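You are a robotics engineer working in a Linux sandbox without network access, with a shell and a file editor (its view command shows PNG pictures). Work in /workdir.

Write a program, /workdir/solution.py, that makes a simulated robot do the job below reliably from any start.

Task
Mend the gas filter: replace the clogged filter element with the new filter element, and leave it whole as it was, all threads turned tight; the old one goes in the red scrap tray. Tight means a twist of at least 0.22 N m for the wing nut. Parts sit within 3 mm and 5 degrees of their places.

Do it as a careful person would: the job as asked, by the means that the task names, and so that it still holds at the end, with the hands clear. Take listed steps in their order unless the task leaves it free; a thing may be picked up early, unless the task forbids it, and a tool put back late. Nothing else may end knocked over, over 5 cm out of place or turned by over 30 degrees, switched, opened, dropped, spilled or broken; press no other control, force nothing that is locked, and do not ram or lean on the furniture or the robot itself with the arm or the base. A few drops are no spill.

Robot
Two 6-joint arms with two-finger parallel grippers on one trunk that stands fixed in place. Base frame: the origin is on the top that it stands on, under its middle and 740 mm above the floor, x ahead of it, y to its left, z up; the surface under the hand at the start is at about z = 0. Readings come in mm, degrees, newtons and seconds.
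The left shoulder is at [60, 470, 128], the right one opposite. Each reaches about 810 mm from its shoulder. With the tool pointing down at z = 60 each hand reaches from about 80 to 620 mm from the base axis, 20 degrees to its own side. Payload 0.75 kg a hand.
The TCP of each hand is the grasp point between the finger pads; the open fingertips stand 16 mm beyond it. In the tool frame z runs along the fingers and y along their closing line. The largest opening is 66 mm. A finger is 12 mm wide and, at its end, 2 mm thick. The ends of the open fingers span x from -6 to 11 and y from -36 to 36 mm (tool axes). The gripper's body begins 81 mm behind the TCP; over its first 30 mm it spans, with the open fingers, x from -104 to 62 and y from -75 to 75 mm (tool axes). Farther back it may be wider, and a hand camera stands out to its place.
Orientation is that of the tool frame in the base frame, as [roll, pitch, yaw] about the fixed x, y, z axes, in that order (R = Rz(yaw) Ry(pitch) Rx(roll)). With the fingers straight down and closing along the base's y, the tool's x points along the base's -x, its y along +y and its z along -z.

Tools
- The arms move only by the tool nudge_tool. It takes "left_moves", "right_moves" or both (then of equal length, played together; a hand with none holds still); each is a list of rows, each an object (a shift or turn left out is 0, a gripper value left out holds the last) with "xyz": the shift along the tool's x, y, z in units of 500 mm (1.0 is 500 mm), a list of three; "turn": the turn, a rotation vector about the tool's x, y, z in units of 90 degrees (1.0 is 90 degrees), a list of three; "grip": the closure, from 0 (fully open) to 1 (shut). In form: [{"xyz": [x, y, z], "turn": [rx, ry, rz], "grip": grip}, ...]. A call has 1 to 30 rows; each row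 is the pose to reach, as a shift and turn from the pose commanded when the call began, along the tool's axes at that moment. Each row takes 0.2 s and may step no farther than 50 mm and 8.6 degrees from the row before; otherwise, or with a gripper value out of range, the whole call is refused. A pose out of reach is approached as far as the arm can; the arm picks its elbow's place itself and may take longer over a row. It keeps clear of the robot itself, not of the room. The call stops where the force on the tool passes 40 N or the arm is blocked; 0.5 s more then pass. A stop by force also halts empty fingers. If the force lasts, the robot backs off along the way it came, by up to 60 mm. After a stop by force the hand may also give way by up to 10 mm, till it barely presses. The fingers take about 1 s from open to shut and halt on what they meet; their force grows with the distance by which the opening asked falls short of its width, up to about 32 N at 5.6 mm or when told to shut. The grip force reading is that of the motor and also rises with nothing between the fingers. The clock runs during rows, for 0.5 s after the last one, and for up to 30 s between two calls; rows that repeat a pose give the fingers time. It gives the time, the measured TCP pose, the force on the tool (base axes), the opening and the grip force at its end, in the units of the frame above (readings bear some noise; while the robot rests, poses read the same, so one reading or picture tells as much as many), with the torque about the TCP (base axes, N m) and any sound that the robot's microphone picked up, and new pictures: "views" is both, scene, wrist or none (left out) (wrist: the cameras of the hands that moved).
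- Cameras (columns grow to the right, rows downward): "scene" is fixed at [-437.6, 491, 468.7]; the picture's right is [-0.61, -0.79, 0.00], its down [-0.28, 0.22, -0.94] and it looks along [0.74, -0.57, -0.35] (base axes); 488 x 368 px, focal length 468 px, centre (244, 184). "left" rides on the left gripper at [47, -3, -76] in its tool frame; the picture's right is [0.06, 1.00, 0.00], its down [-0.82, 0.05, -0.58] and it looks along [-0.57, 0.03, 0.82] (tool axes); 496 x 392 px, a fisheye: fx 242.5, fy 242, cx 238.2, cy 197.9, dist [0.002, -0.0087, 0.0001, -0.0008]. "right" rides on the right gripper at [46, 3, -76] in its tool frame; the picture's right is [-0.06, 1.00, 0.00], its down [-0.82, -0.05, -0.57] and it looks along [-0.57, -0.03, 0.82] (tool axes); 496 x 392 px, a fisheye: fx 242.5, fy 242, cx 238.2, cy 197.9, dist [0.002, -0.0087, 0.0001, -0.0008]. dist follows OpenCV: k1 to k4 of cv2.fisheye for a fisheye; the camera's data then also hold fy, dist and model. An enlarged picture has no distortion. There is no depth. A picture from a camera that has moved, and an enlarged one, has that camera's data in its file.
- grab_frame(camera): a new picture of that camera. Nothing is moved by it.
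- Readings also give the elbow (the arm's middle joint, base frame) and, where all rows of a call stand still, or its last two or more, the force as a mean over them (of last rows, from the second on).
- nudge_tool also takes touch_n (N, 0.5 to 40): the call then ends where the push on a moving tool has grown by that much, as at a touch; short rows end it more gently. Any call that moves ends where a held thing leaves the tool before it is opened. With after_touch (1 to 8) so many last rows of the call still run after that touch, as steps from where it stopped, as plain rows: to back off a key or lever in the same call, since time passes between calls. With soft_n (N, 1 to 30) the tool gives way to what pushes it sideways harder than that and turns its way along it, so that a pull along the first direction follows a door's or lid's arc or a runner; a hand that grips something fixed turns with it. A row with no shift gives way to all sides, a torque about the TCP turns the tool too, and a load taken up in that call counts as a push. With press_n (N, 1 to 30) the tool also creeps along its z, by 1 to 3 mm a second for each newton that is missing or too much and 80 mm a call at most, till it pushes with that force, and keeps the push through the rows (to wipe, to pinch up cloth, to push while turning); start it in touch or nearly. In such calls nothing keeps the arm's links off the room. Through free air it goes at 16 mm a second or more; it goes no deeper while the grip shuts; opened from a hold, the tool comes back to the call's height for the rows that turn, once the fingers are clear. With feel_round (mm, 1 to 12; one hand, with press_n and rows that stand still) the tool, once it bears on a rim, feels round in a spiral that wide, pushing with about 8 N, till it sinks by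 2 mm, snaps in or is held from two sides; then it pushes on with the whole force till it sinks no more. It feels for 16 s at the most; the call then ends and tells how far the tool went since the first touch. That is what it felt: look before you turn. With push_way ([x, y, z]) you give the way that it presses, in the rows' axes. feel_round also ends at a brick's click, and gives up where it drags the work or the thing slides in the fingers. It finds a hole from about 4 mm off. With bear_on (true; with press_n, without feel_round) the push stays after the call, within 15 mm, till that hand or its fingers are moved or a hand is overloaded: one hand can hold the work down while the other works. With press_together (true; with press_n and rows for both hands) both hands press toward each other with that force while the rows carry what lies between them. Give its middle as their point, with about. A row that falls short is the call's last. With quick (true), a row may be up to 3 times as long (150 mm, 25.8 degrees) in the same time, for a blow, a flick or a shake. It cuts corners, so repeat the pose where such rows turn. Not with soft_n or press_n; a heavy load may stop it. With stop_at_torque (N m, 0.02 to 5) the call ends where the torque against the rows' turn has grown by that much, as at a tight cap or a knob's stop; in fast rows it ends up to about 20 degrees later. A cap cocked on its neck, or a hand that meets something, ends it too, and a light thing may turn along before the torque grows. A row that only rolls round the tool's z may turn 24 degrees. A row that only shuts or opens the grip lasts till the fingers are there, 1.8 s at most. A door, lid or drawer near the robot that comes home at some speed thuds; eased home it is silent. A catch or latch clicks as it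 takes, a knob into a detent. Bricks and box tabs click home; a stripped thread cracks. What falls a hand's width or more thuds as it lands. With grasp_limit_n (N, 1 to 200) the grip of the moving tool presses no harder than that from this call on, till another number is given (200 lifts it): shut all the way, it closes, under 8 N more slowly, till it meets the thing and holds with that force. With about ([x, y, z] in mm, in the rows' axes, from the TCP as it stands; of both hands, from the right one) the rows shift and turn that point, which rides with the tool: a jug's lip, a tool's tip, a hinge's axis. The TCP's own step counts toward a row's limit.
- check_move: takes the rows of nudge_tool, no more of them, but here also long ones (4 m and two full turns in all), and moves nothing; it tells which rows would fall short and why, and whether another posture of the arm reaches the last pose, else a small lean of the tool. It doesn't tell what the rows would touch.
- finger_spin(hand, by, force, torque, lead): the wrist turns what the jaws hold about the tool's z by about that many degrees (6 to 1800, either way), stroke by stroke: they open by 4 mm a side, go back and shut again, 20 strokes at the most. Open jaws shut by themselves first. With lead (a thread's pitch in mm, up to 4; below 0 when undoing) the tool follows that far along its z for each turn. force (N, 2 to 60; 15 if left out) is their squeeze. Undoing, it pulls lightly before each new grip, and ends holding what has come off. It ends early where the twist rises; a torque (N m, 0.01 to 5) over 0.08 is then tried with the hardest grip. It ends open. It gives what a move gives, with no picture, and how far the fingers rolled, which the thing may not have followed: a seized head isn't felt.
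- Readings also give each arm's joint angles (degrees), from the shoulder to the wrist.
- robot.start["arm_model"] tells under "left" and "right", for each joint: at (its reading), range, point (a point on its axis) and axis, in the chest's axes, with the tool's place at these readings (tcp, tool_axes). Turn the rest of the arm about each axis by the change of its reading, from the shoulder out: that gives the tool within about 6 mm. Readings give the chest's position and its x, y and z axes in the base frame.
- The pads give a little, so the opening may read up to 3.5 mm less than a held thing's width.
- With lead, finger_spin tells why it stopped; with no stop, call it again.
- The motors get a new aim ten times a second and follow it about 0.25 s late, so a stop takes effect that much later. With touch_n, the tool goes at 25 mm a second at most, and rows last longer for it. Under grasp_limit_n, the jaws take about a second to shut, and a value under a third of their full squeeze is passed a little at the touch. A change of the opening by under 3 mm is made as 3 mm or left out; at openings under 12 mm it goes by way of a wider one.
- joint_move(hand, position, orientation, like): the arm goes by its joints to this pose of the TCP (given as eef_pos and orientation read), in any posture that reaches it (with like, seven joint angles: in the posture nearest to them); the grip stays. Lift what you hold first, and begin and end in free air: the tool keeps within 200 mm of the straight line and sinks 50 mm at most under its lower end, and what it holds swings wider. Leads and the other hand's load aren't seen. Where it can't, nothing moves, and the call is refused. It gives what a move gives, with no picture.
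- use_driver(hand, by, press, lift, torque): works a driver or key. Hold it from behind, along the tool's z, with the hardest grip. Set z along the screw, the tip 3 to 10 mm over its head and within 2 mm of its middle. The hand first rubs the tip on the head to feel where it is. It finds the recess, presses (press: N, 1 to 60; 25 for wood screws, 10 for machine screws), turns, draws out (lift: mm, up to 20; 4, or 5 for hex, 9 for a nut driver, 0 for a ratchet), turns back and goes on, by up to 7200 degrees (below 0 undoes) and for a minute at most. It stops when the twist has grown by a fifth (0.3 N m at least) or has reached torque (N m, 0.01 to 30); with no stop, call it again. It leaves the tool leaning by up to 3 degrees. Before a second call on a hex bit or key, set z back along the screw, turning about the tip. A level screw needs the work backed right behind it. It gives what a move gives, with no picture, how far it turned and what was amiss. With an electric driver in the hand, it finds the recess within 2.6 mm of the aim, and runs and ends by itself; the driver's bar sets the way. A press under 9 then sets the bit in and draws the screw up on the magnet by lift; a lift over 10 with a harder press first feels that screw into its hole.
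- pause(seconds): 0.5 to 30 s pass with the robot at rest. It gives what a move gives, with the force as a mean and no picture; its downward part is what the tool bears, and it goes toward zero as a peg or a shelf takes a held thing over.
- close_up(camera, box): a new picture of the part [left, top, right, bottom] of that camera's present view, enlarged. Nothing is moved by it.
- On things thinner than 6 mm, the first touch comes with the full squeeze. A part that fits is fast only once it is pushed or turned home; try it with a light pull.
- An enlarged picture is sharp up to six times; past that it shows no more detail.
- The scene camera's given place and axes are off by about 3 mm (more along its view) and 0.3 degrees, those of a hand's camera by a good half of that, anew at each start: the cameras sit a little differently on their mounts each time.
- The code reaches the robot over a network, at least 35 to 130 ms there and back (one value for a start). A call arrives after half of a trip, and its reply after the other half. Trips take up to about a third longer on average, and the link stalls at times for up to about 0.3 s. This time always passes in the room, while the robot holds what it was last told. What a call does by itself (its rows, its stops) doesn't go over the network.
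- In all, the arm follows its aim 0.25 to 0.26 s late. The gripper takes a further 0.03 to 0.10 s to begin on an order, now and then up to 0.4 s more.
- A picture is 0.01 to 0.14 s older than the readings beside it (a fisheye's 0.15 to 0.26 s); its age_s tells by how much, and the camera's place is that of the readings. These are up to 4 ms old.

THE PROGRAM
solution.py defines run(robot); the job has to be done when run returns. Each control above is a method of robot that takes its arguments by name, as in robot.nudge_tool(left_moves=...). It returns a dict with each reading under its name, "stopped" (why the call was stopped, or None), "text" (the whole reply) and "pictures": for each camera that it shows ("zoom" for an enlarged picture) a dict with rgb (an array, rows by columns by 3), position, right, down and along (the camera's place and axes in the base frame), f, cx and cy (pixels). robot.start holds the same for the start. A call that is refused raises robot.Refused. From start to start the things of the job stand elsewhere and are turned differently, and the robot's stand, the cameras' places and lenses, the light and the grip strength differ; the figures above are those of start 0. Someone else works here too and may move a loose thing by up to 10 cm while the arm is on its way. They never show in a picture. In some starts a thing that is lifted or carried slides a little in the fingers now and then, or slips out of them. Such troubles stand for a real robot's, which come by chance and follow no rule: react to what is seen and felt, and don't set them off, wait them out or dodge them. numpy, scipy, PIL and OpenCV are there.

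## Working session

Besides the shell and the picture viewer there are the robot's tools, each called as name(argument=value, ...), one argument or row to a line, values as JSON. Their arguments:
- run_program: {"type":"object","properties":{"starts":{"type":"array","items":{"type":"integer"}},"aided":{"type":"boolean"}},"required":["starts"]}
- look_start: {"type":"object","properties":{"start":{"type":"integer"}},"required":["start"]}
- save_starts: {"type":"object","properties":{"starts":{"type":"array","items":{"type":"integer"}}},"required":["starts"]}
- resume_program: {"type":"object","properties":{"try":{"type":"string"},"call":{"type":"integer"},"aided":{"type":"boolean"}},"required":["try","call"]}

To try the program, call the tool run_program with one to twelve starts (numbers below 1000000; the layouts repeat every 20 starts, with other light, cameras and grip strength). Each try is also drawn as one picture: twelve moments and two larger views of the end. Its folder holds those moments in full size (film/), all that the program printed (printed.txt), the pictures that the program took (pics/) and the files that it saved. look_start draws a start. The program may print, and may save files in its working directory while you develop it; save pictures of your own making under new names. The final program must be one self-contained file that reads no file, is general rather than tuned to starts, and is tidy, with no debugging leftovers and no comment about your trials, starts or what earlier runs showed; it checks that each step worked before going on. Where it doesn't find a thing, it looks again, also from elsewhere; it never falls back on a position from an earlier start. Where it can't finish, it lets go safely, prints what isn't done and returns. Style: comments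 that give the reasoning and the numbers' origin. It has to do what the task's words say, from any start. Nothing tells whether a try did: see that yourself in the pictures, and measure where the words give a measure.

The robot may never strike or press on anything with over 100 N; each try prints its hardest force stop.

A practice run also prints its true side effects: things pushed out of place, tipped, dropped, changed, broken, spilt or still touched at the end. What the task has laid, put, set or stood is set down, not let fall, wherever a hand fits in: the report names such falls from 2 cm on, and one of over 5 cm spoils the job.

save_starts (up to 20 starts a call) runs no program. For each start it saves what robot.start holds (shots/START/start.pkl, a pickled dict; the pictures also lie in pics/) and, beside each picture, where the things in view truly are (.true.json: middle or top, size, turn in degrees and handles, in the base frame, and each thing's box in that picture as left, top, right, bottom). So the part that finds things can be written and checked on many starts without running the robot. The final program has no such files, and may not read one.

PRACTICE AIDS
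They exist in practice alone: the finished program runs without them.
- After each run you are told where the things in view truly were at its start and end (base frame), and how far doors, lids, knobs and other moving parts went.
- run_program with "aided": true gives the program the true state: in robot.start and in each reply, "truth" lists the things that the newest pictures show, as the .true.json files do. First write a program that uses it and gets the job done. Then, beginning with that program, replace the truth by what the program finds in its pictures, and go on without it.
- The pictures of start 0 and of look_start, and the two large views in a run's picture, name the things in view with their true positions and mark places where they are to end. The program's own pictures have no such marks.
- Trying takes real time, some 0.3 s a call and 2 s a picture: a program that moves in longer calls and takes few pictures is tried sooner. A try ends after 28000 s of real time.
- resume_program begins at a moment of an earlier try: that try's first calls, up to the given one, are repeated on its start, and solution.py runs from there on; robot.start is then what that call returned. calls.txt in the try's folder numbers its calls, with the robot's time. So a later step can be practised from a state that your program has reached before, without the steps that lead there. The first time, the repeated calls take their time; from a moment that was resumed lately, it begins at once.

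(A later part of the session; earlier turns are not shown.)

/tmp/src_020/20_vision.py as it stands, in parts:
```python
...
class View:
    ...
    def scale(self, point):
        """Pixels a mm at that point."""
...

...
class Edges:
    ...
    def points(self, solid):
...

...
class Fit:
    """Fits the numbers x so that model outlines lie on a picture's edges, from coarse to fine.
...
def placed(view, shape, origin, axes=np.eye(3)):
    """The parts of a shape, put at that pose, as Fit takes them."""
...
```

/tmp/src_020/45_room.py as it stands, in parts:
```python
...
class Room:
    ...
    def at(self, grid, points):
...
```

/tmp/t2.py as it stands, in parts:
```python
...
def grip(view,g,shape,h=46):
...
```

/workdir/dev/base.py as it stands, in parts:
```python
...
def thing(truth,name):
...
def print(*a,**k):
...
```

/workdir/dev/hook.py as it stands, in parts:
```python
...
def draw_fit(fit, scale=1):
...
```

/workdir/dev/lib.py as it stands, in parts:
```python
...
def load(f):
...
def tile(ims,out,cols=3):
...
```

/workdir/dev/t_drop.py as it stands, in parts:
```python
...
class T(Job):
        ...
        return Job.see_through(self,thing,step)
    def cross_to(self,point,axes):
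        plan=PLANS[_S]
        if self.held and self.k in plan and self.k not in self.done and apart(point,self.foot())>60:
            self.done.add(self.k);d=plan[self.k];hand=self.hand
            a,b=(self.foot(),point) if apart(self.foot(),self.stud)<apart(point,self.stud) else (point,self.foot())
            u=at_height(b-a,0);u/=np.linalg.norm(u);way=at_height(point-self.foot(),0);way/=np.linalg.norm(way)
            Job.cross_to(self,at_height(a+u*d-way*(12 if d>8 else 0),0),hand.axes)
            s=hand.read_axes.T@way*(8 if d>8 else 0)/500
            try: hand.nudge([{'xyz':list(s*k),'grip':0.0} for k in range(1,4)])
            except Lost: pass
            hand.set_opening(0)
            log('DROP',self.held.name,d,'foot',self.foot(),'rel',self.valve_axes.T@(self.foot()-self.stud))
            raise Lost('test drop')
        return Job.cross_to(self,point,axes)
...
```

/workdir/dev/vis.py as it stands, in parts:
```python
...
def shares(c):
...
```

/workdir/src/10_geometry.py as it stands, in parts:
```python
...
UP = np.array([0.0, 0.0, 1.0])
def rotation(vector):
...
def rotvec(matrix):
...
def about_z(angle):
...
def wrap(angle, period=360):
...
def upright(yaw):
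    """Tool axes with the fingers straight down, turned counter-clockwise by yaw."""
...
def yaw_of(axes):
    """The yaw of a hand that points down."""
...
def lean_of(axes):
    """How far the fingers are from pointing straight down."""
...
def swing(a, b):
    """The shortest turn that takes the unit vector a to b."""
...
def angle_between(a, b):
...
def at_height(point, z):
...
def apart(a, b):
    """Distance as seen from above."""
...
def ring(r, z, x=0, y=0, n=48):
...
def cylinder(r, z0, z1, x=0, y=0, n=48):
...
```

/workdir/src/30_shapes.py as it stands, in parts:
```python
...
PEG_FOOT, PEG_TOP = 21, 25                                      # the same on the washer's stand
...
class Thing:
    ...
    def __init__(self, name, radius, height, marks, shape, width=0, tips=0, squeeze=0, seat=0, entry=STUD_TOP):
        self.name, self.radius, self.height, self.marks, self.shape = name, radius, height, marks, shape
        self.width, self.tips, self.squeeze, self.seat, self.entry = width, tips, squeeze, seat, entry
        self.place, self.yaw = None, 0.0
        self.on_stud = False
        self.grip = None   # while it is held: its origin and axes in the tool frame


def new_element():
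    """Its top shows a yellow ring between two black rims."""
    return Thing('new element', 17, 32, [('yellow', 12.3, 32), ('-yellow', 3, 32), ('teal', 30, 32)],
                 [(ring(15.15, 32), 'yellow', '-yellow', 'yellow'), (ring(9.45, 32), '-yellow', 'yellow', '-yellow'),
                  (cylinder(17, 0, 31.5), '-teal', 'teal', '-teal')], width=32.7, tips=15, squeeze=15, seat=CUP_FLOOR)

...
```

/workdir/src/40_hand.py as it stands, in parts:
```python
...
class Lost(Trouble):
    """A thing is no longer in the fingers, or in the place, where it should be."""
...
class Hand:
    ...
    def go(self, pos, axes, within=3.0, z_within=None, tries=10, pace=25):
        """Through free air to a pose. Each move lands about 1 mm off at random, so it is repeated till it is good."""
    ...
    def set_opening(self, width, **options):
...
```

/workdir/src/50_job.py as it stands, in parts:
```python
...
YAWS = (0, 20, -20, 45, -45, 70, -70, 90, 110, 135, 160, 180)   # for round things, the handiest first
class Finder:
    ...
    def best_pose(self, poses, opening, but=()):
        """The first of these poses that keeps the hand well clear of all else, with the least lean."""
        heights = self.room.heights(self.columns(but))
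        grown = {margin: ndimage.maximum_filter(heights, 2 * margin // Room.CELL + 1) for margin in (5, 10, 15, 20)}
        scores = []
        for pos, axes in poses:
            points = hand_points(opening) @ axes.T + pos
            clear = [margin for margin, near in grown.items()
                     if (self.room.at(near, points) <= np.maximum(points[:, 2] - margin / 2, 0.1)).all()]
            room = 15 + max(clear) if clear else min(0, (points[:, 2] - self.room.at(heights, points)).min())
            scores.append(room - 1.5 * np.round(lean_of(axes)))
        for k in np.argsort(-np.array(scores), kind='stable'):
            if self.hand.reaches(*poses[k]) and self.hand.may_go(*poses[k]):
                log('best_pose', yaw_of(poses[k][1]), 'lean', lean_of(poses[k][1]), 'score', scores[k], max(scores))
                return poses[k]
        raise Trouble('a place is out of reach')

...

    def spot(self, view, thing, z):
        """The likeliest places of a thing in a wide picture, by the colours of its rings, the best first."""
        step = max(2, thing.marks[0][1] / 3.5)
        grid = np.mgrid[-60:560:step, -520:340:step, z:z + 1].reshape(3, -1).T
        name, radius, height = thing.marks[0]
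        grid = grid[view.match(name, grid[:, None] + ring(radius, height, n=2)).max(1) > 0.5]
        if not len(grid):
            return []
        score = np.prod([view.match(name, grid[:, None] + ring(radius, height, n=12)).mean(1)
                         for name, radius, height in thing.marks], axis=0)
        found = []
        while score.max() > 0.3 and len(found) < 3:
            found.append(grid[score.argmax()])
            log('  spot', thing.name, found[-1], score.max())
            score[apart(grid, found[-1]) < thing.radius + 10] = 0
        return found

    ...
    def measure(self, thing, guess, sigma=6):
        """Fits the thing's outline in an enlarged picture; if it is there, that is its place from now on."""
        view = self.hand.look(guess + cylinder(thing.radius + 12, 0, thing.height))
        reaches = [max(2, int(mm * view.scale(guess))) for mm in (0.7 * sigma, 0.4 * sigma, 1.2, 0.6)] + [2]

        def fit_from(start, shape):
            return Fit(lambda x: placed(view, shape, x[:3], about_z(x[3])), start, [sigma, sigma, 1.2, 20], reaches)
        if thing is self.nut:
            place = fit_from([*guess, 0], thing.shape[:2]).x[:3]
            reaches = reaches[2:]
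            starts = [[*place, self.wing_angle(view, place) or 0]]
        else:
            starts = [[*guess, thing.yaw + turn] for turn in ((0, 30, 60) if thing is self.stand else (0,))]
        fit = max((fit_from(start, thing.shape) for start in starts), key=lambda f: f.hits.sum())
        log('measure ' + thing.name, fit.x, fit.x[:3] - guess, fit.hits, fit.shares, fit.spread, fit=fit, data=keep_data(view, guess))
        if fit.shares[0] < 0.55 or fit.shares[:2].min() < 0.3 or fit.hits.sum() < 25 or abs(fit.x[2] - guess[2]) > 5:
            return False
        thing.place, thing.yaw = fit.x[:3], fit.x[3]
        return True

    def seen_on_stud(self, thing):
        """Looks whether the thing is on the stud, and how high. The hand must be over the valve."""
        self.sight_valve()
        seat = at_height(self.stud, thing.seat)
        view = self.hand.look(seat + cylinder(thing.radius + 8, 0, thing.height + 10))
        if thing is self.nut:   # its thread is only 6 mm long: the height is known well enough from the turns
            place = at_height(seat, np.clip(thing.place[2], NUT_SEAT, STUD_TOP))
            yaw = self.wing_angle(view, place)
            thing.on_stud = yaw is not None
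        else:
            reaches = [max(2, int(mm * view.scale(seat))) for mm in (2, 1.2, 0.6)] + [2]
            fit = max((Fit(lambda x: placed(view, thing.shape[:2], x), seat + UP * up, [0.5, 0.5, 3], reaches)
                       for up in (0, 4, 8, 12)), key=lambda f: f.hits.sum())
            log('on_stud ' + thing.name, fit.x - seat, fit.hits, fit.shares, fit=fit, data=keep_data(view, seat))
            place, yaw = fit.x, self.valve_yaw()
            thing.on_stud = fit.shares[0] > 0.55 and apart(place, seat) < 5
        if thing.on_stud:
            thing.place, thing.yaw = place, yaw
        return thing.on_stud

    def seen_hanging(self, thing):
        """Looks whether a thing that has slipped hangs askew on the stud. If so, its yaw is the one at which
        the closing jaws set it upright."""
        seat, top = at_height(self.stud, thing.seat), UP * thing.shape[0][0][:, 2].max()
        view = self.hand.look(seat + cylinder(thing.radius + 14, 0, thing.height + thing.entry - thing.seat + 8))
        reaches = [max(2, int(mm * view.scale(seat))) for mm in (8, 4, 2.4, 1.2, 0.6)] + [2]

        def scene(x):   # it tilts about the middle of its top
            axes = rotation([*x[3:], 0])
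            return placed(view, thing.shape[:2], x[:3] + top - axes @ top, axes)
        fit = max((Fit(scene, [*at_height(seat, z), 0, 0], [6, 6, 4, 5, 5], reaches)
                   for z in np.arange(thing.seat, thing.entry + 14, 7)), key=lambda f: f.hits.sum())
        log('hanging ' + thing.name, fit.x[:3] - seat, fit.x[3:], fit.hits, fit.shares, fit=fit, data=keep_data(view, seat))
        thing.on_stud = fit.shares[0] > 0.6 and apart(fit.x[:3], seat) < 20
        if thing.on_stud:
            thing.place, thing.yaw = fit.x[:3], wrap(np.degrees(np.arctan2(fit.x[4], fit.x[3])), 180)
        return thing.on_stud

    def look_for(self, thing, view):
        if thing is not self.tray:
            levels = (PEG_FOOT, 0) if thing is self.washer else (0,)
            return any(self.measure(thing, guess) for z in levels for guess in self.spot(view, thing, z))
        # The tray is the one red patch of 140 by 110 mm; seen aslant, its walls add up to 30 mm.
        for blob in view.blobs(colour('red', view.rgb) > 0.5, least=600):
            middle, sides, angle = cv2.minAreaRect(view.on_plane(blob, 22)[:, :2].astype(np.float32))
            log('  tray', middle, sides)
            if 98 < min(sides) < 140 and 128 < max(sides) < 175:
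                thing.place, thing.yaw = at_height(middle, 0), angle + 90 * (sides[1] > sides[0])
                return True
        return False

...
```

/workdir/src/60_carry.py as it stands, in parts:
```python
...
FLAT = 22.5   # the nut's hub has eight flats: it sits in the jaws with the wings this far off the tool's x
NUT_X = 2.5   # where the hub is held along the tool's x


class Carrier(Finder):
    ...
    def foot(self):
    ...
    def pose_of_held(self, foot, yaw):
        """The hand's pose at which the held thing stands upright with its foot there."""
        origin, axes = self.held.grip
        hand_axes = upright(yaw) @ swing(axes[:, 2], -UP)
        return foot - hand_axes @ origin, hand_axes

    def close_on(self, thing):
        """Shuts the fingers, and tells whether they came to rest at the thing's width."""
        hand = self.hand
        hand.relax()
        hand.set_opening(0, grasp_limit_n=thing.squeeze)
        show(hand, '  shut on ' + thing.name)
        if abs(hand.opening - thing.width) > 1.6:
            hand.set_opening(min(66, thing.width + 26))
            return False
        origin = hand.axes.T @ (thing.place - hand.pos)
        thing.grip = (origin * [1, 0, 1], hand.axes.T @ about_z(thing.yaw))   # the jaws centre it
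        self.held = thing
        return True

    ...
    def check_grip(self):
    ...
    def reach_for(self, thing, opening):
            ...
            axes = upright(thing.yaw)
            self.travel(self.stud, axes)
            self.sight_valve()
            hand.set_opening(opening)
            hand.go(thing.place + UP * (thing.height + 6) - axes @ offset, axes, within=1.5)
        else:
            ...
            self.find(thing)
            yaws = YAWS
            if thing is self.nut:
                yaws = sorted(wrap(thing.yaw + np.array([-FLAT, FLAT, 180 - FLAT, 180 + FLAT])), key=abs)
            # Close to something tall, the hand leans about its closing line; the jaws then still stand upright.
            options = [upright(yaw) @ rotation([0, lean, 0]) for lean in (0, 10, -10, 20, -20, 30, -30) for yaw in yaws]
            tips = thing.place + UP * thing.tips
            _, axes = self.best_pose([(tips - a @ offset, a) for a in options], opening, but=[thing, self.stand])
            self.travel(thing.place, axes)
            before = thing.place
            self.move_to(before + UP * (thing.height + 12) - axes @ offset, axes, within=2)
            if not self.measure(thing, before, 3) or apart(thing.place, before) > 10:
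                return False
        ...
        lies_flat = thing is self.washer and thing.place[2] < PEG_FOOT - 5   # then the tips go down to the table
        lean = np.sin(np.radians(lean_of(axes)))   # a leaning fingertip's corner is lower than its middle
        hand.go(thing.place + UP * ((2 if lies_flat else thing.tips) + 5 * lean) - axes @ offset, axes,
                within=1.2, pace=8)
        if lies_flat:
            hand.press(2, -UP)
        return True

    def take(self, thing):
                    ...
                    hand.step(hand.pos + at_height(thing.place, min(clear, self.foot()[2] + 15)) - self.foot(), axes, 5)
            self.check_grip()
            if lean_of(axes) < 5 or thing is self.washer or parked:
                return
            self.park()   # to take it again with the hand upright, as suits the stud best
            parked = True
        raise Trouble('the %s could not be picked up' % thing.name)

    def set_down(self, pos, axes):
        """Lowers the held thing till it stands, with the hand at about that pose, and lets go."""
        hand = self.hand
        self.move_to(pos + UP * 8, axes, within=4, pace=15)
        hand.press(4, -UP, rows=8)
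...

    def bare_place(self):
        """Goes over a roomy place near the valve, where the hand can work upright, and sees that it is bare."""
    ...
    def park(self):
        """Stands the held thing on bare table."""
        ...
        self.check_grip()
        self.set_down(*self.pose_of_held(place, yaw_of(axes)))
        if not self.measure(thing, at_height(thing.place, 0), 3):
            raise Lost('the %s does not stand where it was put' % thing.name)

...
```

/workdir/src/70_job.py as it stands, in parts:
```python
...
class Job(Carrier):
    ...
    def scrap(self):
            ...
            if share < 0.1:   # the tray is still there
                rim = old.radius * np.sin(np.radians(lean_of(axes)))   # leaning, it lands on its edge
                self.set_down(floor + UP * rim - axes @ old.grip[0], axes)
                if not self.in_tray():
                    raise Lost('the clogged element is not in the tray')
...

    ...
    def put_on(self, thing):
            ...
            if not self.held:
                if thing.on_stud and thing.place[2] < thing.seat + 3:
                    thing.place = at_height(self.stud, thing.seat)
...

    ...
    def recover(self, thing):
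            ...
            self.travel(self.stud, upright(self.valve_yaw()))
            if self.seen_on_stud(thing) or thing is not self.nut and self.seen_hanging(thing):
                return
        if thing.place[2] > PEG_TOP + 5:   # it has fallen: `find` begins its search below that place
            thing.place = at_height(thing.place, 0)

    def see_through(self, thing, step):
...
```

```bash
cd /workdir && python3 - <<'EOF'
def sub(f,a,b):
    s=open(f).read(); assert s.count(a)==1,(f,a,s.count(a)); open(f,'w').write(s.replace(a,b))
S,J,C,M='src/30_shapes.py','src/50_job.py','src/60_carry.py','src/70_job.py'
sub(S,'''        self.place, self.yaw = None, 0.0
        self.on_stud = False
        self.grip = None   # while it is held: its origin and axes in the tool frame
''','''        self.place, self.yaw = None, 0.0
        self.tilt = 0.0    # after a fall: its turn about its own y, through its middle
        self.on_stud = self.fallen = False
        self.grip = None   # while it is held: its origin and axes in the tool frame

    def pose(self, place, yaw):
        """Its origin and axes."""
        axes, half = about_z(yaw) @ rotation([0, self.tilt, 0]), UP * self.height / 2
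        return place + half - axes @ half, axes
''')
# best_pose: a clear lean always beats a touch
sub(J,'''        """The first of these poses that keeps the hand well clear of all else, with the least lean."""
''','''        """The first of these poses that keeps the hand well clear of all else, with the least lean.
        A mm of room is worth 2/3 of a degree; a pose that may touch something comes after all others."""
''')
sub(J,'''            room = 15 + max(clear) if clear else min(0, (points[:, 2] - self.room.at(heights, points)).min())
''','''            depth = (self.room.at(heights, points) - np.maximum(points[:, 2] - 3, 0.1)).max()
            room = 15 + max(clear) if clear else 0 if depth <= 0 else -60 - 2 * depth
''')
sub(J,'''    def spot(self, view, thing, z):
        """The likeliest places of a thing in a wide picture, by the colours of its rings, the best first."""
        step = max(2, thing.marks[0][1] / 3.5)
        grid = np.mgrid[-60:560:step, -520:340:step, z:z + 1].reshape(3, -1).T
        name, radius, height = thing.marks[0]
''','''    def spot(self, view, marks, z):
        """The likeliest places of a thing in a wide picture, by the colours of its rings, the best first."""
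        name, radius, height = marks[0]
        step = max(2, radius / 3.5)
        grid = np.mgrid[-60:560:step, -520:340:step, z:z + 1].reshape(3, -1).T
''')
sub(J,"for name, radius, height in thing.marks], axis=0)","for name, radius, height in marks], axis=0)")
sub(J,'''            log('  spot', thing.name, found[-1], score.max())
            score[apart(grid, found[-1]) < thing.radius + 10] = 0
''','''            log('  spot', found[-1], score.max())
            score[apart(grid, found[-1]) < 28] = 0
''')
sub(J,'''            return Fit(lambda x: placed(view, shape, x[:3], about_z(x[3])), start, [sigma, sigma, 1.2, 20], reaches)
''','''            return Fit(lambda x: placed(view, shape, *thing.pose(x[:3], x[3])), start, [sigma, sigma, 1.2, 20], reaches)
''')
sub(J,'''            starts = [[*guess, thing.yaw + turn] for turn in ((0, 30, 60) if thing is self.stand else (0,))]
        fit = max((fit_from(start, thing.shape) for start in starts), key=lambda f: f.hits.sum())
''','''            turns = range(0, 180, 30) if thing is self.stand or thing.tilt else [0]
            starts = [[*guess, thing.yaw + turn] for turn in turns]
        shape = thing.shape[-1:] if thing.tilt else thing.shape   # an element on its side: the silhouette alone
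        fit = max((fit_from(start, shape) for start in starts), key=lambda f: f.hits.sum())
''')
sub(J,'''        if thing.on_stud:
            thing.place, thing.yaw = place, yaw
''','''        if thing.on_stud:
            thing.place, thing.yaw, thing.tilt = place, yaw, 0
''')
s=open(J).read();a=s.index('    def seen_hanging');b=s.index('    def look_for')
open(J,'w').write(s[:a]+'''    def seen_hanging(self, thing):
        """Looks whether a thing that has slipped hangs askew on the stud; the bowl can do so by up to 35 degrees."""
        seat, half = at_height(self.stud, thing.seat), UP * thing.height / 2
        view = self.hand.look(seat + cylinder(thing.radius + 24, 0, thing.height + thing.entry - thing.seat + 8))
        reaches = [max(2, int(mm * view.scale(seat))) for mm in (8, 4, 2.4, 1.2, 0.6)] + [2]
        fit = max((Fit(lambda x: placed(view, thing.shape[:2], x[:3], rotation([*x[3:], 0])),
                       [*at_height(seat, z), *tilt[:2]], [6, 6, 4, 8, 8], reaches)
                   for z in np.linspace(thing.seat + 4, thing.entry + 4, 4)
                   for tilt in np.r_[ring(8, 0, n=3), ring(28, 0, n=8)]), key=lambda f: f.hits.sum())
        log('hanging ' + thing.name, fit.x[:3] - seat, fit.x[3:], fit.hits, fit.shares, fit=fit, data=keep_data(view, seat))
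        thing.on_stud = fit.shares[0] > 0.6 and apart(fit.x[:3], seat) < 20
        if thing.on_stud:
            thing.place = fit.x[:3] + rotation([*fit.x[3:], 0]) @ half - half
            thing.yaw = wrap(np.degrees(np.arctan2(-fit.x[3], fit.x[4])), 180)
            thing.tilt = about_z(thing.yaw)[:2, 1] @ fit.x[3:]
        return thing.on_stud

'''+s[b:])
sub(J,'''        if thing is not self.tray:
            levels = (PEG_FOOT, 0) if thing is self.washer else (0,)
            return any(self.measure(thing, guess) for z in levels for guess in self.spot(view, thing, z))
''','''        """Looks for a thing anywhere in a wide picture, and measures it."""
        if thing is not self.tray:
            ways = [(0, thing.marks, z) for z in ((PEG_FOOT, 0) if thing is self.washer else (0,))]
            if thing.fallen and thing in (self.old, self.new):
                ways.append((90, [(thing.marks[0][0] + ' dark', 9, 17), ('teal', 34, 17)], 1))
            for thing.tilt, marks, z in ways:
                if any(self.measure(thing, guess) for guess in self.spot(view, marks, z)):
                    return True
            return False
''')
sub(C,'''        """The hand's pose at which the held thing stands upright with its foot there."""
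        origin, axes = self.held.grip
        hand_axes = upright(yaw) @ swing(axes[:, 2], -UP)
''','''        """The hand's pose at which the held thing stands upright with its foot there, as far as a lean allows."""
        origin, axes = self.held.grip
        lean = rotvec(swing(axes[:, 2], -UP))
        hand_axes = upright(yaw) @ rotation(lean * MOST_LEAN / max(np.linalg.norm(lean), MOST_LEAN))
''')
sub(C,'''NUT_X = 2.5   # where the hub is held along the tool's x
''','''NUT_X = 2.5   # where the hub is held along the tool's x
MOST_LEAN = 35   # about the closing line; at 42 degrees the hand's body meets the table
''')
sub(C,'''        origin = hand.axes.T @ (thing.place - hand.pos)
        thing.grip = (origin * [1, 0, 1], hand.axes.T @ about_z(thing.yaw))   # the jaws centre it
        self.held = thing
''','''        if thing.pose(thing.place, thing.yaw)[1][:, 2] @ hand.axes[:, 2] > 0:
            thing.tilt *= -1   # an element's ends are alike: the one toward the hand counts as its top
        thing.place, axes = thing.pose(thing.place, thing.yaw)
        thing.grip = (hand.axes.T @ (thing.place - hand.pos) * [1, 0, 1], hand.axes.T @ axes)   # the jaws centre it
        self.held, thing.tilt = thing, 0
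''')
sub(C,'''            yaws = YAWS
            if thing is self.nut:
                yaws = sorted(wrap(thing.yaw + np.array([-FLAT, FLAT, 180 - FLAT, 180 + FLAT])), key=abs)
            # Close to something tall, the hand leans about its closing line; the jaws then still stand upright.
            options = [upright(yaw) @ rotation([0, lean, 0]) for lean in (0, 10, -10, 20, -20, 30, -30) for yaw in yaws]
''','''            # Close to something tall, the hand leans about its closing line; the jaws then still stand upright.
            yaws, leans = YAWS, (0, 10, -10, 20, -20, 30, -30)
            if thing is self.nut:
                yaws = sorted(wrap(thing.yaw + np.array([-FLAT, FLAT, 180 - FLAT, 180 + FLAT])), key=abs)
            elif thing.tilt:   # on its side: leaning one way now and the other way later stands it up
                yaws, leans = (thing.yaw, thing.yaw + 180), (MOST_LEAN, -MOST_LEAN)
            options = [upright(yaw) @ rotation([0, lean, 0]) for lean in leans for yaw in yaws]
''')
sub(C,'''        lean = np.sin(np.radians(lean_of(axes)))   # a leaning fingertip's corner is lower than its middle
        hand.go(thing.place + UP * ((2 if lies_flat else thing.tips) + 5 * lean) - axes @ offset, axes,
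                within=1.2, pace=8)
''','''        height = 2 if lies_flat else thing.tips - 8 * (abs(thing.tilt) > 45)     # on its side: past its widest
        height += 5 * np.sin(np.radians(lean_of(axes)))   # a leaning fingertip's corner is lower than its middle
        hand.go(thing.place + UP * height - axes @ offset, axes, within=1.2, pace=8)
''')
sub(C,'''            self.check_grip()
            if lean_of(axes) < 5 or thing is self.washer or parked:
                return
            self.park()   # to take it again with the hand upright, as suits the stud best
''','''            askew = angle_between(thing.grip[1][:, 2], -UP)
            self.check_grip()
            if askew < 5 or thing is self.washer or parked:
                return
            self.park()   # to take it again with the hand upright, as suits the stud best
''')
sub(C,'''    def set_down(self, pos, axes):
        """Lowers the held thing till it stands, with the hand at about that pose, and lets go."""
        hand = self.hand
''','''    def set_down(self, place, axes):
        """Lowers the held thing till it stands at that place, with the hand at these axes, and lets go."""
        hand, (origin, thing_axes) = self.hand, self.held.grip
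        rim = self.held.radius * np.linalg.norm((axes @ thing_axes)[:2, 2])   # tilted, it lands on its edge
        pos = place + UP * rim - axes @ origin
''')
sub(C,"        self.set_down(*self.pose_of_held(place, yaw_of(axes)))\n","        self.set_down(place, self.pose_of_held(place, yaw_of(axes))[1])\n")
sub(M,'''                rim = old.radius * np.sin(np.radians(lean_of(axes)))   # leaning, it lands on its edge
                self.set_down(floor + UP * rim - axes @ old.grip[0], axes)
''','''                self.set_down(floor, axes)
''')
sub(M,'''        if thing.place[2] > PEG_TOP + 5:   # it has fallen: `find` begins its search below that place
            thing.place = at_height(thing.place, 0)
''','''        thing.fallen = True
        if thing.place[2] > PEG_TOP + 5:   # `find` begins its search below the place where it was lost
            thing.place = at_height(thing.place, 0)
''')
EOF
cat > dev/e_hang.py <<'EOF'
exec(open('/workdir/dev/lib.py').read())
import re,time
class F(Finder):
    def __init__(s): pass
class H:
    def look(s,*a,**k): return s.v
ims=[]
def log(*a,fit=None,data=None): print(*a);ims.append(draw_fit(fit))
def keep_data(*a): return None
for d in ['runs/023_start52']+sorted(glob.glob('runs/025_start*')):
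    for m in list(re.finditer(r'(hanging%s) ([a-z ]+) \[.*?(data/\S+)'%('|on_stud' if '023' in d else ''),open(d+'/dbg.txt').read()))[:2]:
        D=load(d+'/'+m.group(3));j=F();j.hand=H();j.hand.v=D['v'];j.stud=D['stud']
        t={'bowl':filter_bowl,'washer':fibre_washer,'new element':new_element,'clogged element':clogged_element}[m.group(2)]()
        t0=time.time();r=j.seen_hanging(t);print('   ',d,r,t.place-j.stud if r else '',t.yaw,t.tilt,round(time.time()-t0,1))
tile(ims,'/tmp/a.png',4)
EOF
python3 dev/e_hang.py
```

```text
hanging bowl [ 2.67  4.33 22.44] [ 12.77 -11.86] [220  26] [0.96 0.72]
    runs/023_start52 True [-2.02 -0.71 75.39] 47.126700246931904 -17.43097440461863 1.2
hanging new element [-1.31 -3.09  5.92] [ 2.84 -1.3 ] [96 53] [1.   0.88]
    runs/025_start6 True [-1.67 -3.88 59.9 ] 65.43823535245389 -3.1187604725347766 0.7
hanging bowl [-2.09  1.88 18.43] [30.05  9.55] [125   6] [0.93 0.3 ]
    runs/025_start6 True [ 1.55 -9.58 69.04] -72.37050669054754 31.532507857091495 0.8
hanging bowl [ 0.87  1.37 16.28] [ 26.03 -17.32] [139   6] [0.9  0.25]
    runs/025_start7 True [-5.74 -8.57 66.94] 56.36900495271726 -31.267875972484152 0.8
hanging washer [0. 0. 4.] [8. 0.] [0] [0.]
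    runs/025_start8 False  0.0 0.0 0.5
```

View /tmp/a.png

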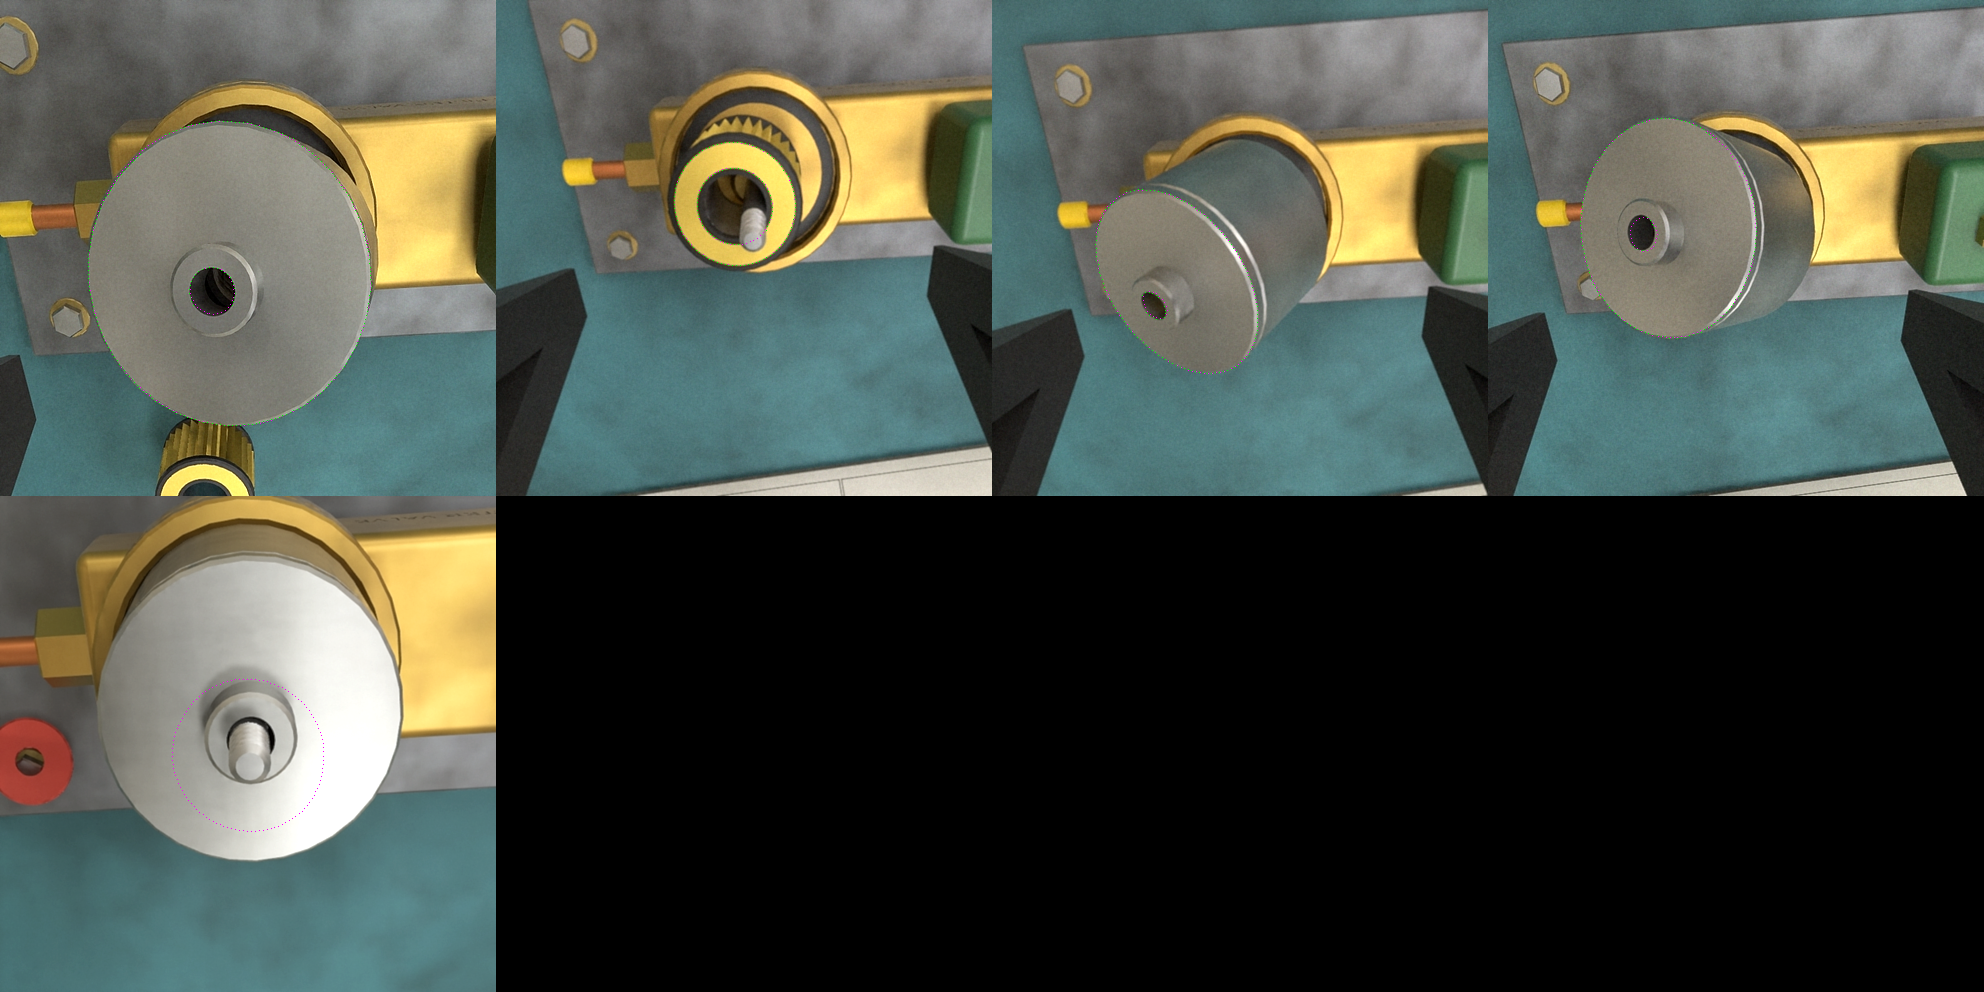

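```bash
cd /workdir && python3 - <<'EOF'
def sub(f,a,b):
    s=open(f).read(); assert s.count(a)==1,(f,a,s.count(a)); open(f,'w').write(s.replace(a,b))
S,J,C,M='src/30_shapes.py','src/50_job.py','src/60_carry.py','src/70_job.py'
sub(J,'''            thing.on_stud = fit.shares[0] > 0.55 and apart(place, seat) < 5
''','''            thing.on_stud = fit.shares[0] > 0.55 and apart(place, seat) < 5
            if not thing.on_stud:
                return self.seen_hanging(thing)
''')
sub(J,'''            for thing.tilt, marks, z in ways:
                if any(self.measure(thing, guess) for guess in self.spot(view, marks, z)):
''','''            for tilt, marks, z in ways:
                thing.tilt = tilt
                if any(self.measure(thing, guess) for guess in self.spot(view, marks, z)):
''')
sub(M,"if self.seen_on_stud(thing) or thing is not self.nut and self.seen_hanging(thing):","if self.seen_on_stud(thing):")
sub(M,"if thing.on_stud and thing.place[2] < thing.seat + 3:","if thing.on_stud and thing.place[2] < thing.seat + 3 and abs(thing.tilt) < 5:")
sub('dev/t_drop.py',"            a,b=(self.foot()","""            if d<0:
                place=self.bare_place_for_test()
                hand.go(*self.pose(place+UP*55,upright(-d)@rotation([0,62,0]),self.held.grip[0]),within=5)
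                try: hand.set_opening(66)
                except Lost: pass
                hand.go(hand.pos+UP*70,hand.axes,within=6);hand.go(hand.pos+UP*20,upright(-d),within=6)
                hand.set_opening(0)
                log('DROP lay',self.held.name,place);raise Lost('test drop')
            a,b=(self.foot()""")
sub('dev/t_drop.py',"    def cross_to(","    def bare_place_for_test(self):\n        return self.bare_place()\n    def cross_to(")
s=open('dev/t_drop.py').read();s=s[:s.index('PLANS={')]+'''PLANS={
 1:{0:110,2:110,4:120,7:110}, 2:{3:150,5:110,6:130}, 3:{3:-1,4:-90}, 4:{0:120,3:-90,4:-60},
 5:{1:0,2:0,3:0}, 6:{4:0,5:0,6:0}, 7:{2:5,3:4,4:4,5:6}, 8:{2:3,4:-1,5:8},
 9:{3:70,4:40}, 10:{3:40,5:12}, 11:{3:100,4:60}, 12:{2:12,3:-80}}
''';open('dev/t_drop.py','w').write(s)
EOF
sh build.sh dev/t_drop.py
```

```text
(no output)
```

run_program(
  starts=[1,2,3,4,5,6,7,8,9,10,11,12],
  aided=true,
)

```text
start 1: the program ran to its end; ended at 415 s after 387 calls; force stops 0; side effects: none; picture: runs/026_start1/film.png
truly, at the start (base frame, mm): new filter element middle [173.0, -227.0, 16.0], turned -140.0 degrees; filter bowl middle [170.0, -60.0, 77.0], turned -90.0 degrees; red fibre washer middle [170.0, -60.0, 101.0], turned -90.0 degrees; wing nut middle [170.0, -60.0, 112.0], turned -90.0 degrees; scrap top [102.0, 165.0, 4.0], turned -111.0 degrees; leaflet middle [421.0, -52.0, 133.0], turned -88.0 degrees; washer stand middle [230.0, -300.0, 13.0], turned -90.0 degrees; red scrap tray middle [102.0, 165.0, 15.0], turned -111.0 degrees
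truly, at the end (base frame, mm): new filter element middle [173.0, -227.0, 16.0], turned -140.0 degrees; filter bowl middle [303.0, -104.0, 23.0], turned -65.0 degrees; red fibre washer middle [230.0, -300.0, 23.0], turned -87.0 degrees; wing nut middle [66.0, -176.0, 10.0], turned 5.0 degrees; clogged filter element middle [170.0, -60.0, 70.0], turned -90.0 degrees; scrap top [102.0, 165.0, 4.0], turned -111.0 degrees; washer stand middle [230.0, -300.0, 13.0], turned -90.0 degrees; leaflet middle [422.0, -52.0, 133.0], turned -88.0 degrees; red scrap tray middle [102.0, 165.0, 15.0], turned -111.0 degrees; pipe tee middle [561.0, 500.0, 24.0], turned -65.0 degrees
Stopped: not found: bowl. Not done: take the bowl off; put the clogged element in the scrap tray; put the new element in; put the bowl back; put the washer back; screw the wing nut on tight.

start 2: the program ran to its end; ended at 872 s after 754 calls; force stops 0; side effects: none; picture: runs/026_start2/film.png
truly, at the start (base frame, mm): new filter element middle [169.0, -346.0, 16.0], turned 70.0 degrees; filter bowl middle [220.0, -160.0, 77.0], turned -90.0 degrees; red fibre washer middle [220.0, -160.0, 101.0], turned -90.0 degrees; wing nut middle [220.0, -160.0, 112.0], turned -90.0 degrees; scrap top [194.0, 79.0, 4.0], turned -115.0 degrees; washer stand middle [280.0, -400.0, 13.0], turned -90.0 degrees; pipe tee middle [611.0, 400.0, 24.0], turned -65.0 degrees; length of timber middle [610.0, -620.0, 19.0], turned -94.0 degrees; leaflet middle [511.0, -67.0, 133.0], turned -71.0 degrees
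truly, at the end (base frame, mm): filter bowl middle [220.0, -160.0, 77.0], turned 108.0 degrees; red fibre washer middle [220.0, -160.0, 101.0], turned -54.0 degrees; wing nut middle [220.0, -160.0, 112.0], turned -14.0 degrees; clogged filter element middle [196.0, 81.0, 20.0], turned 14.0 degrees; scrap top [194.0, 79.0, 4.0], turned -115.0 degrees; washer stand middle [279.0, -402.0, 13.0], turned -90.0 degrees; pipe tee middle [611.0, 400.0, 24.0], turned -65.0 degrees; leaflet middle [511.0, -67.0, 133.0], turned -71.0 degrees; red scrap tray middle [194.0, 79.0, 15.0], turned -115.0 degrees
The wing nut is tight, with a twist of about 0.37 N m.
The filter is mended.

start 3: the program ran to its end; ended at 1002 s after 901 calls; force stops 4, the hardest at 55 N; side effects: none; picture: runs/026_start3/film.png
truly, at the start (base frame, mm): new filter element middle [308.0, -163.0, 16.0], turned -82.0 degrees; filter bowl middle [270.0, -60.0, 77.0], turned -90.0 degrees; red fibre washer middle [270.0, -60.0, 101.0], turned -90.0 degrees; wing nut middle [270.0, -60.0, 112.0], turned -90.0 degrees; scrap top [316.0, 162.0, 4.0], turned -79.0 degrees; red scrap tray middle [316.0, 162.0, 15.0], turned -79.0 degrees; washer stand middle [330.0, -300.0, 13.0], turned -90.0 degrees; leaflet middle [538.0, 60.0, 133.0], turned -79.0 degrees
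truly, at the end (base frame, mm): new filter element middle [270.0, -60.0, 70.0], turned 165.0 degrees; filter bowl middle [270.0, -60.0, 77.0], turned -87.0 degrees; red fibre washer middle [270.0, -59.0, 101.0], turned -88.0 degrees; wing nut middle [270.0, -60.0, 112.0], turned -32.0 degrees; clogged filter element middle [319.0, 151.0, 20.0], turned 168.0 degrees; scrap top [316.0, 162.0, 4.0], turned -79.0 degrees; washer stand middle [330.0, -299.0, 13.0], turned -90.0 degrees; leaflet middle [538.0, 60.0, 133.0], turned -79.0 degrees; red scrap tray middle [316.0, 162.0, 15.0], turned -79.0 degrees
The wing nut is tight, with a twist of about 0.39 N m.
The filter is mended.

start 4: the program ran to its end; ended at 497 s after 459 calls; force stops 0; side effects: none; picture: runs/026_start4/film.png
truly, at the start (base frame, mm): new filter element middle [158.0, -249.0, 16.0], turned 173.0 degrees; filter bowl middle [170.0, -110.0, 77.0], turned -90.0 degrees; red fibre washer middle [170.0, -110.0, 101.0], turned -90.0 degrees; wing nut middle [170.0, -110.0, 112.0], turned -90.0 degrees; washer stand middle [230.0, -350.0, 13.0], turned -90.0 degrees; pipe tee middle [561.0, 450.0, 24.0], turned -65.0 degrees; length of timber middle [560.0, -570.0, 19.0], turned -94.0 degrees; leaflet middle [361.0, 20.0, 133.0], turned -95.0 degrees
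truly, at the end (base frame, mm): new filter element middle [158.0, -249.0, 16.0], turned 173.0 degrees; filter bowl middle [339.0, -321.0, 23.0], turned -92.0 degrees; red fibre washer middle [230.0, -349.0, 23.0], turned -91.0 degrees; wing nut middle [53.0, -212.0, 10.0], turned -44.0 degrees; scrap top [108.0, 181.0, 4.0], turned -55.0 degrees; pipe tee middle [561.0, 450.0, 24.0], turned -65.0 degrees; washer stand middle [230.0, -350.0, 13.0], turned -90.0 degrees; leaflet middle [361.0, 20.0, 133.0], turned -95.0 degrees; red scrap tray middle [108.0, 181.0, 15.0], turned -55.0 degrees
Stopped: not found: clogged element. Not done: put the clogged element in the scrap tray; put the new element in; put the bowl back; put the washer back; screw the wing nut on tight.

start 5: the program ran to its end; ended at 807 s after 702 calls; force stops 0; side effects: none; picture: runs/026_start5/film.png
truly, at the start (base frame, mm): new filter element middle [89.0, -261.0, 16.0], turned 122.0 degrees; filter bowl middle [220.0, -60.0, 77.0], turned -90.0 degrees; red fibre washer middle [220.0, -60.0, 101.0], turned -90.0 degrees; wing nut middle [220.0, -60.0, 112.0], turned -90.0 degrees; scrap top [121.0, 240.0, 4.0], turned -107.0 degrees; leaflet middle [470.0, 65.0, 133.0], turned -96.0 degrees; washer stand middle [280.0, -300.0, 13.0], turned -90.0 degrees; red scrap tray middle [121.0, 240.0, 15.0], turned -107.0 degrees
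truly, at the end (base frame, mm): filter bowl middle [220.0, -60.0, 77.0], turned -79.0 degrees; red fibre washer middle [220.0, -59.0, 101.0], turned -90.0 degrees; wing nut middle [220.0, -60.0, 112.0], turned -13.0 degrees; clogged filter element middle [118.0, 249.0, 20.0], turned -22.0 degrees; scrap top [121.0, 240.0, 4.0], turned -107.0 degrees; washer stand middle [280.0, -300.0, 13.0], turned -90.0 degrees; leaflet middle [470.0, 65.0, 133.0], turned -96.0 degrees; red scrap tray middle [121.0, 240.0, 15.0], turned -107.0 degrees; pipe tee middle [611.0, 500.0, 24.0], turned -65.0 degrees
The wing nut is tight, with a twist of about 0.36 N m.
The filter is mended.

start 6: the program ran to its end; ended at 820 s after 693 calls; force stops 0; side effects: none; picture: runs/026_start6/film.png
truly, at the start (base frame, mm): new filter element middle [92.0, -67.0, 16.0], turned 54.0 degrees; filter bowl middle [220.0, -110.0, 77.0], turned -90.0 degrees; red fibre washer middle [220.0, -110.0, 101.0], turned -90.0 degrees; wing nut middle [220.0, -110.0, 112.0], turned -90.0 degrees; scrap top [125.0, 181.0, 4.0], turned -94.0 degrees; leaflet middle [483.0, -11.0, 133.0], turned -82.0 degrees; washer stand middle [280.0, -350.0, 13.0], turned -90.0 degrees; red scrap tray middle [125.0, 181.0, 15.0], turned -94.0 degrees
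truly, at the end (base frame, mm): new filter element middle [219.0, -110.0, 70.0], turned 63.0 degrees; filter bowl middle [221.0, -110.0, 77.0], turned -92.0 degrees; red fibre washer middle [221.0, -110.0, 101.0], turned -92.0 degrees; wing nut middle [220.0, -110.0, 112.0], turned -20.0 degrees; clogged filter element middle [123.0, 175.0, 20.0], turned -120.0 degrees; scrap top [125.0, 181.0, 4.0], turned -94.0 degrees; washer stand middle [280.0, -350.0, 13.0], turned -90.0 degrees; leaflet middle [483.0, -11.0, 133.0], turned -82.0 degrees; red scrap tray middle [125.0, 181.0, 15.0], turned -94.0 degrees; pipe tee middle [611.0, 450.0, 24.0], turned -65.0 degrees
The wing nut is tight, with a twist of about 0.40 N m.
The filter is mended.

start 7: the program ran to its end; ended at 832 s after 685 calls; force stops 0; side effects: none; picture: runs/026_start7/film.png
truly, at the start (base frame, mm): new filter element middle [180.0, -336.0, 16.0], turned 58.0 degrees; filter bowl middle [170.0, -160.0, 77.0], turned -90.0 degrees; red fibre washer middle [170.0, -160.0, 101.0], turned -90.0 degrees; wing nut middle [170.0, -160.0, 112.0], turned -90.0 degrees; scrap top [170.0, 98.0, 4.0], turned -94.0 degrees; washer stand middle [230.0, -400.0, 13.0], turned -90.0 degrees; pipe tee middle [561.0, 400.0, 24.0], turned -65.0 degrees; length of timber middle [560.0, -620.0, 19.0], turned -94.0 degrees
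truly, at the end (base frame, mm): filter bowl middle [170.0, -160.0, 77.0], turned -14.0 degrees; red fibre washer middle [171.0, -159.0, 101.0], turned -166.0 degrees; wing nut middle [170.0, -160.0, 112.0], turned -2.0 degrees; clogged filter element middle [173.0, 103.0, 20.0], turned -109.0 degrees; scrap top [170.0, 98.0, 4.0], turned -94.0 degrees; washer stand middle [231.0, -399.0, 13.0], turned -90.0 degrees; leaflet middle [417.0, -75.0, 133.0], turned -83.0 degrees; pipe tee middle [561.0, 400.0, 24.0], turned -65.0 degrees; red scrap tray middle [170.0, 98.0, 15.0], turned -94.0 degrees
The wing nut is tight, with a twist of about 0.36 N m.
The filter is mended.

start 8: the program ran to its end; ended at 945 s after 804 calls; force stops 0; side effects: none; picture: runs/026_start8/film.png
truly, at the start (base frame, mm): new filter element middle [323.0, -218.0, 16.0], turned -21.0 degrees; filter bowl middle [270.0, -60.0, 77.0], turned -90.0 degrees; red fibre washer middle [270.0, -60.0, 101.0], turned -90.0 degrees; wing nut middle [270.0, -60.0, 112.0], turned -90.0 degrees; scrap top [155.0, 174.0, 4.0], turned -106.0 degrees; red scrap tray middle [155.0, 174.0, 15.0], turned -106.0 degrees; washer stand middle [330.0, -300.0, 13.0], turned -90.0 degrees; leaflet middle [570.0, -78.0, 133.0], turned -77.0 degrees
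truly, at the end (base frame, mm): new filter element middle [269.0, -60.0, 70.0], turned -67.0 degrees; filter bowl middle [270.0, -60.0, 77.0], turned 162.0 degrees; red fibre washer middle [270.0, -59.0, 101.0], turned -90.0 degrees; wing nut middle [270.0, -60.0, 112.0], turned -13.0 degrees; clogged filter element middle [155.0, 166.0, 20.0], turned -91.0 degrees; scrap top [155.0, 174.0, 4.0], turned -106.0 degrees; washer stand middle [330.0, -300.0, 13.0], turned -90.0 degrees; leaflet middle [570.0, -78.0, 133.0], turned -77.0 degrees; red scrap tray middle [155.0, 174.0, 15.0], turned -106.0 degrees
The wing nut is tight, with a twist of about 0.38 N m.
The filter is mended.

start 9: the program ran to its end; ended at 509 s after 462 calls; force stops 0; side effects: fv old was dropped, not set down; picture: runs/026_start9/film.png
truly, at the start (base frame, mm): new filter element middle [41.0, -159.0, 16.0], turned -29.0 degrees; filter bowl middle [220.0, -110.0, 77.0], turned -90.0 degrees; red fibre washer middle [220.0, -110.0, 101.0], turned -90.0 degrees; wing nut middle [220.0, -110.0, 112.0], turned -90.0 degrees; scrap top [197.0, 136.0, 4.0], turned -56.0 degrees; washer stand middle [280.0, -350.0, 13.0], turned -90.0 degrees; leaflet middle [500.0, -103.0, 133.0], turned -107.0 degrees; pipe tee middle [611.0, 450.0, 24.0], turned -65.0 degrees
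truly, at the end (base frame, mm): new filter element middle [41.0, -159.0, 16.0], turned -29.0 degrees; filter bowl middle [212.0, -264.0, 23.0], turned -93.0 degrees; red fibre washer middle [280.0, -349.0, 23.0], turned -92.0 degrees; wing nut middle [105.0, -215.0, 10.0], turned 134.0 degrees; clogged filter element middle [380.0, -64.0, 17.0], turned -167.0 degrees; scrap top [197.0, 136.0, 4.0], turned -56.0 degrees; washer stand middle [280.0, -350.0, 13.0], turned -90.0 degrees; leaflet middle [500.0, -103.0, 133.0], turned -107.0 degrees; red scrap tray middle [197.0, 136.0, 15.0], turned -56.0 degrees; pipe tee middle [611.0, 450.0, 24.0], turned -65.0 degrees
Stopped: not found: clogged element. Not done: put the clogged element in the scrap tray; put the new element in; put the bowl back; put the washer back; screw the wing nut on tight.

start 10: the program ran to its end; ended at 580 s after 456 calls; force stops 0; side effects: none; picture: runs/026_start10/film.png
truly, at the start (base frame, mm): new filter element middle [186.0, -286.0, 16.0], turned -115.0 degrees; filter bowl middle [270.0, -160.0, 77.0], turned -90.0 degrees; red fibre washer middle [270.0, -160.0, 101.0], turned -90.0 degrees; wing nut middle [270.0, -160.0, 112.0], turned -90.0 degrees; scrap top [157.0, 88.0, 4.0], turned -117.0 degrees; washer stand middle [330.0, -400.0, 13.0], turned -90.0 degrees
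truly, at the end (base frame, mm): new filter element middle [186.0, -286.0, 16.0], turned -115.0 degrees; filter bowl middle [115.0, -237.0, 23.0], turned -93.0 degrees; red fibre washer middle [330.0, -401.0, 23.0], turned -92.0 degrees; wing nut middle [114.0, -151.0, 10.0], turned 153.0 degrees; clogged filter element middle [268.0, -316.0, 16.0], turned 28.0 degrees; scrap top [157.0, 88.0, 4.0], turned -117.0 degrees; washer stand middle [330.0, -400.0, 13.0], turned -90.0 degrees; leaflet middle [493.0, -44.0, 133.0], turned -100.0 degrees; red scrap tray middle [157.0, 88.0, 15.0], turned -117.0 degrees
Stopped: the clogged element could not be picked up. Not done: put the clogged element in the scrap tray; put the new element in; put the bowl back; put the washer back; screw the wing nut on tight.

start 11: the program ran to its end; ended at 373 s after 286 calls; force stops 0; side effects: fv old was dropped, not set down; picture: runs/026_start11/film.png
truly, at the start (base frame, mm): new filter element middle [72.0, -127.0, 16.0], turned 34.0 degrees; filter bowl middle [270.0, -60.0, 77.0], turned -90.0 degrees; red fibre washer middle [270.0, -60.0, 101.0], turned -90.0 degrees; wing nut middle [270.0, -60.0, 112.0], turned -90.0 degrees; scrap top [175.0, 186.0, 4.0], turned -91.0 degrees; red scrap tray middle [175.0, 186.0, 15.0], turned -91.0 degrees; leaflet middle [530.0, -71.0, 133.0], turned -84.0 degrees; washer stand middle [330.0, -300.0, 13.0], turned -90.0 degrees
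truly, at the end (base frame, mm): new filter element middle [72.0, -127.0, 16.0], turned 34.0 degrees; filter bowl middle [157.0, -167.0, 23.0], turned -110.0 degrees; red fibre washer middle [330.0, -300.0, 23.0], turned -89.0 degrees; wing nut middle [264.0, -213.0, 10.0], turned 156.0 degrees; clogged filter element middle [182.0, 86.0, 17.0], turned -138.0 degrees; scrap top [175.0, 186.0, 4.0], turned -91.0 degrees; washer stand middle [330.0, -300.0, 13.0], turned -90.0 degrees; leaflet middle [530.0, -71.0, 133.0], turned -84.0 degrees; red scrap tray middle [175.0, 186.0, 15.0], turned -91.0 degrees
Stopped: a place is out of reach. Not done: put the clogged element in the scrap tray; put the new element in; put the bowl back; put the washer back; screw the wing nut on tight.

start 12: the program ran to its end; ended at 794 s after 646 calls; force stops 1, the hardest at 40 N; side effects: none; picture: runs/026_start12/film.png
truly, at the start (base frame, mm): new filter element middle [264.0, -180.0, 16.0], turned 39.0 degrees; filter bowl middle [170.0, -160.0, 77.0], turned -90.0 degrees; red fibre washer middle [170.0, -160.0, 101.0], turned -90.0 degrees; wing nut middle [170.0, -160.0, 112.0], turned -90.0 degrees; scrap top [126.0, 131.0, 4.0], turned -76.0 degrees; leaflet middle [446.0, -144.0, 133.0], turned -103.0 degrees; washer stand middle [230.0, -400.0, 13.0], turned -90.0 degrees; pipe tee middle [561.0, 400.0, 24.0], turned -65.0 degrees
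truly, at the end (base frame, mm): new filter element middle [170.0, -160.0, 70.0], turned -75.0 degrees; filter bowl middle [170.0, -161.0, 77.0], turned -91.0 degrees; red fibre washer middle [169.0, -161.0, 101.0], turned -25.0 degrees; wing nut middle [170.0, -160.0, 112.0], turned -5.0 degrees; clogged filter element middle [127.0, 132.0, 20.0], turned -71.0 degrees; scrap top [126.0, 131.0, 4.0], turned -76.0 degrees; washer stand middle [230.0, -399.0, 13.0], turned -90.0 degrees; leaflet middle [446.0, -144.0, 133.0], turned -103.0 degrees; pipe tee middle [561.0, 400.0, 24.0], turned -65.0 degrees; red scrap tray middle [126.0, 131.0, 15.0], turned -76.0 degrees
The wing nut is tight, with a twist of about 0.36 N m.
The filter is mended.
```

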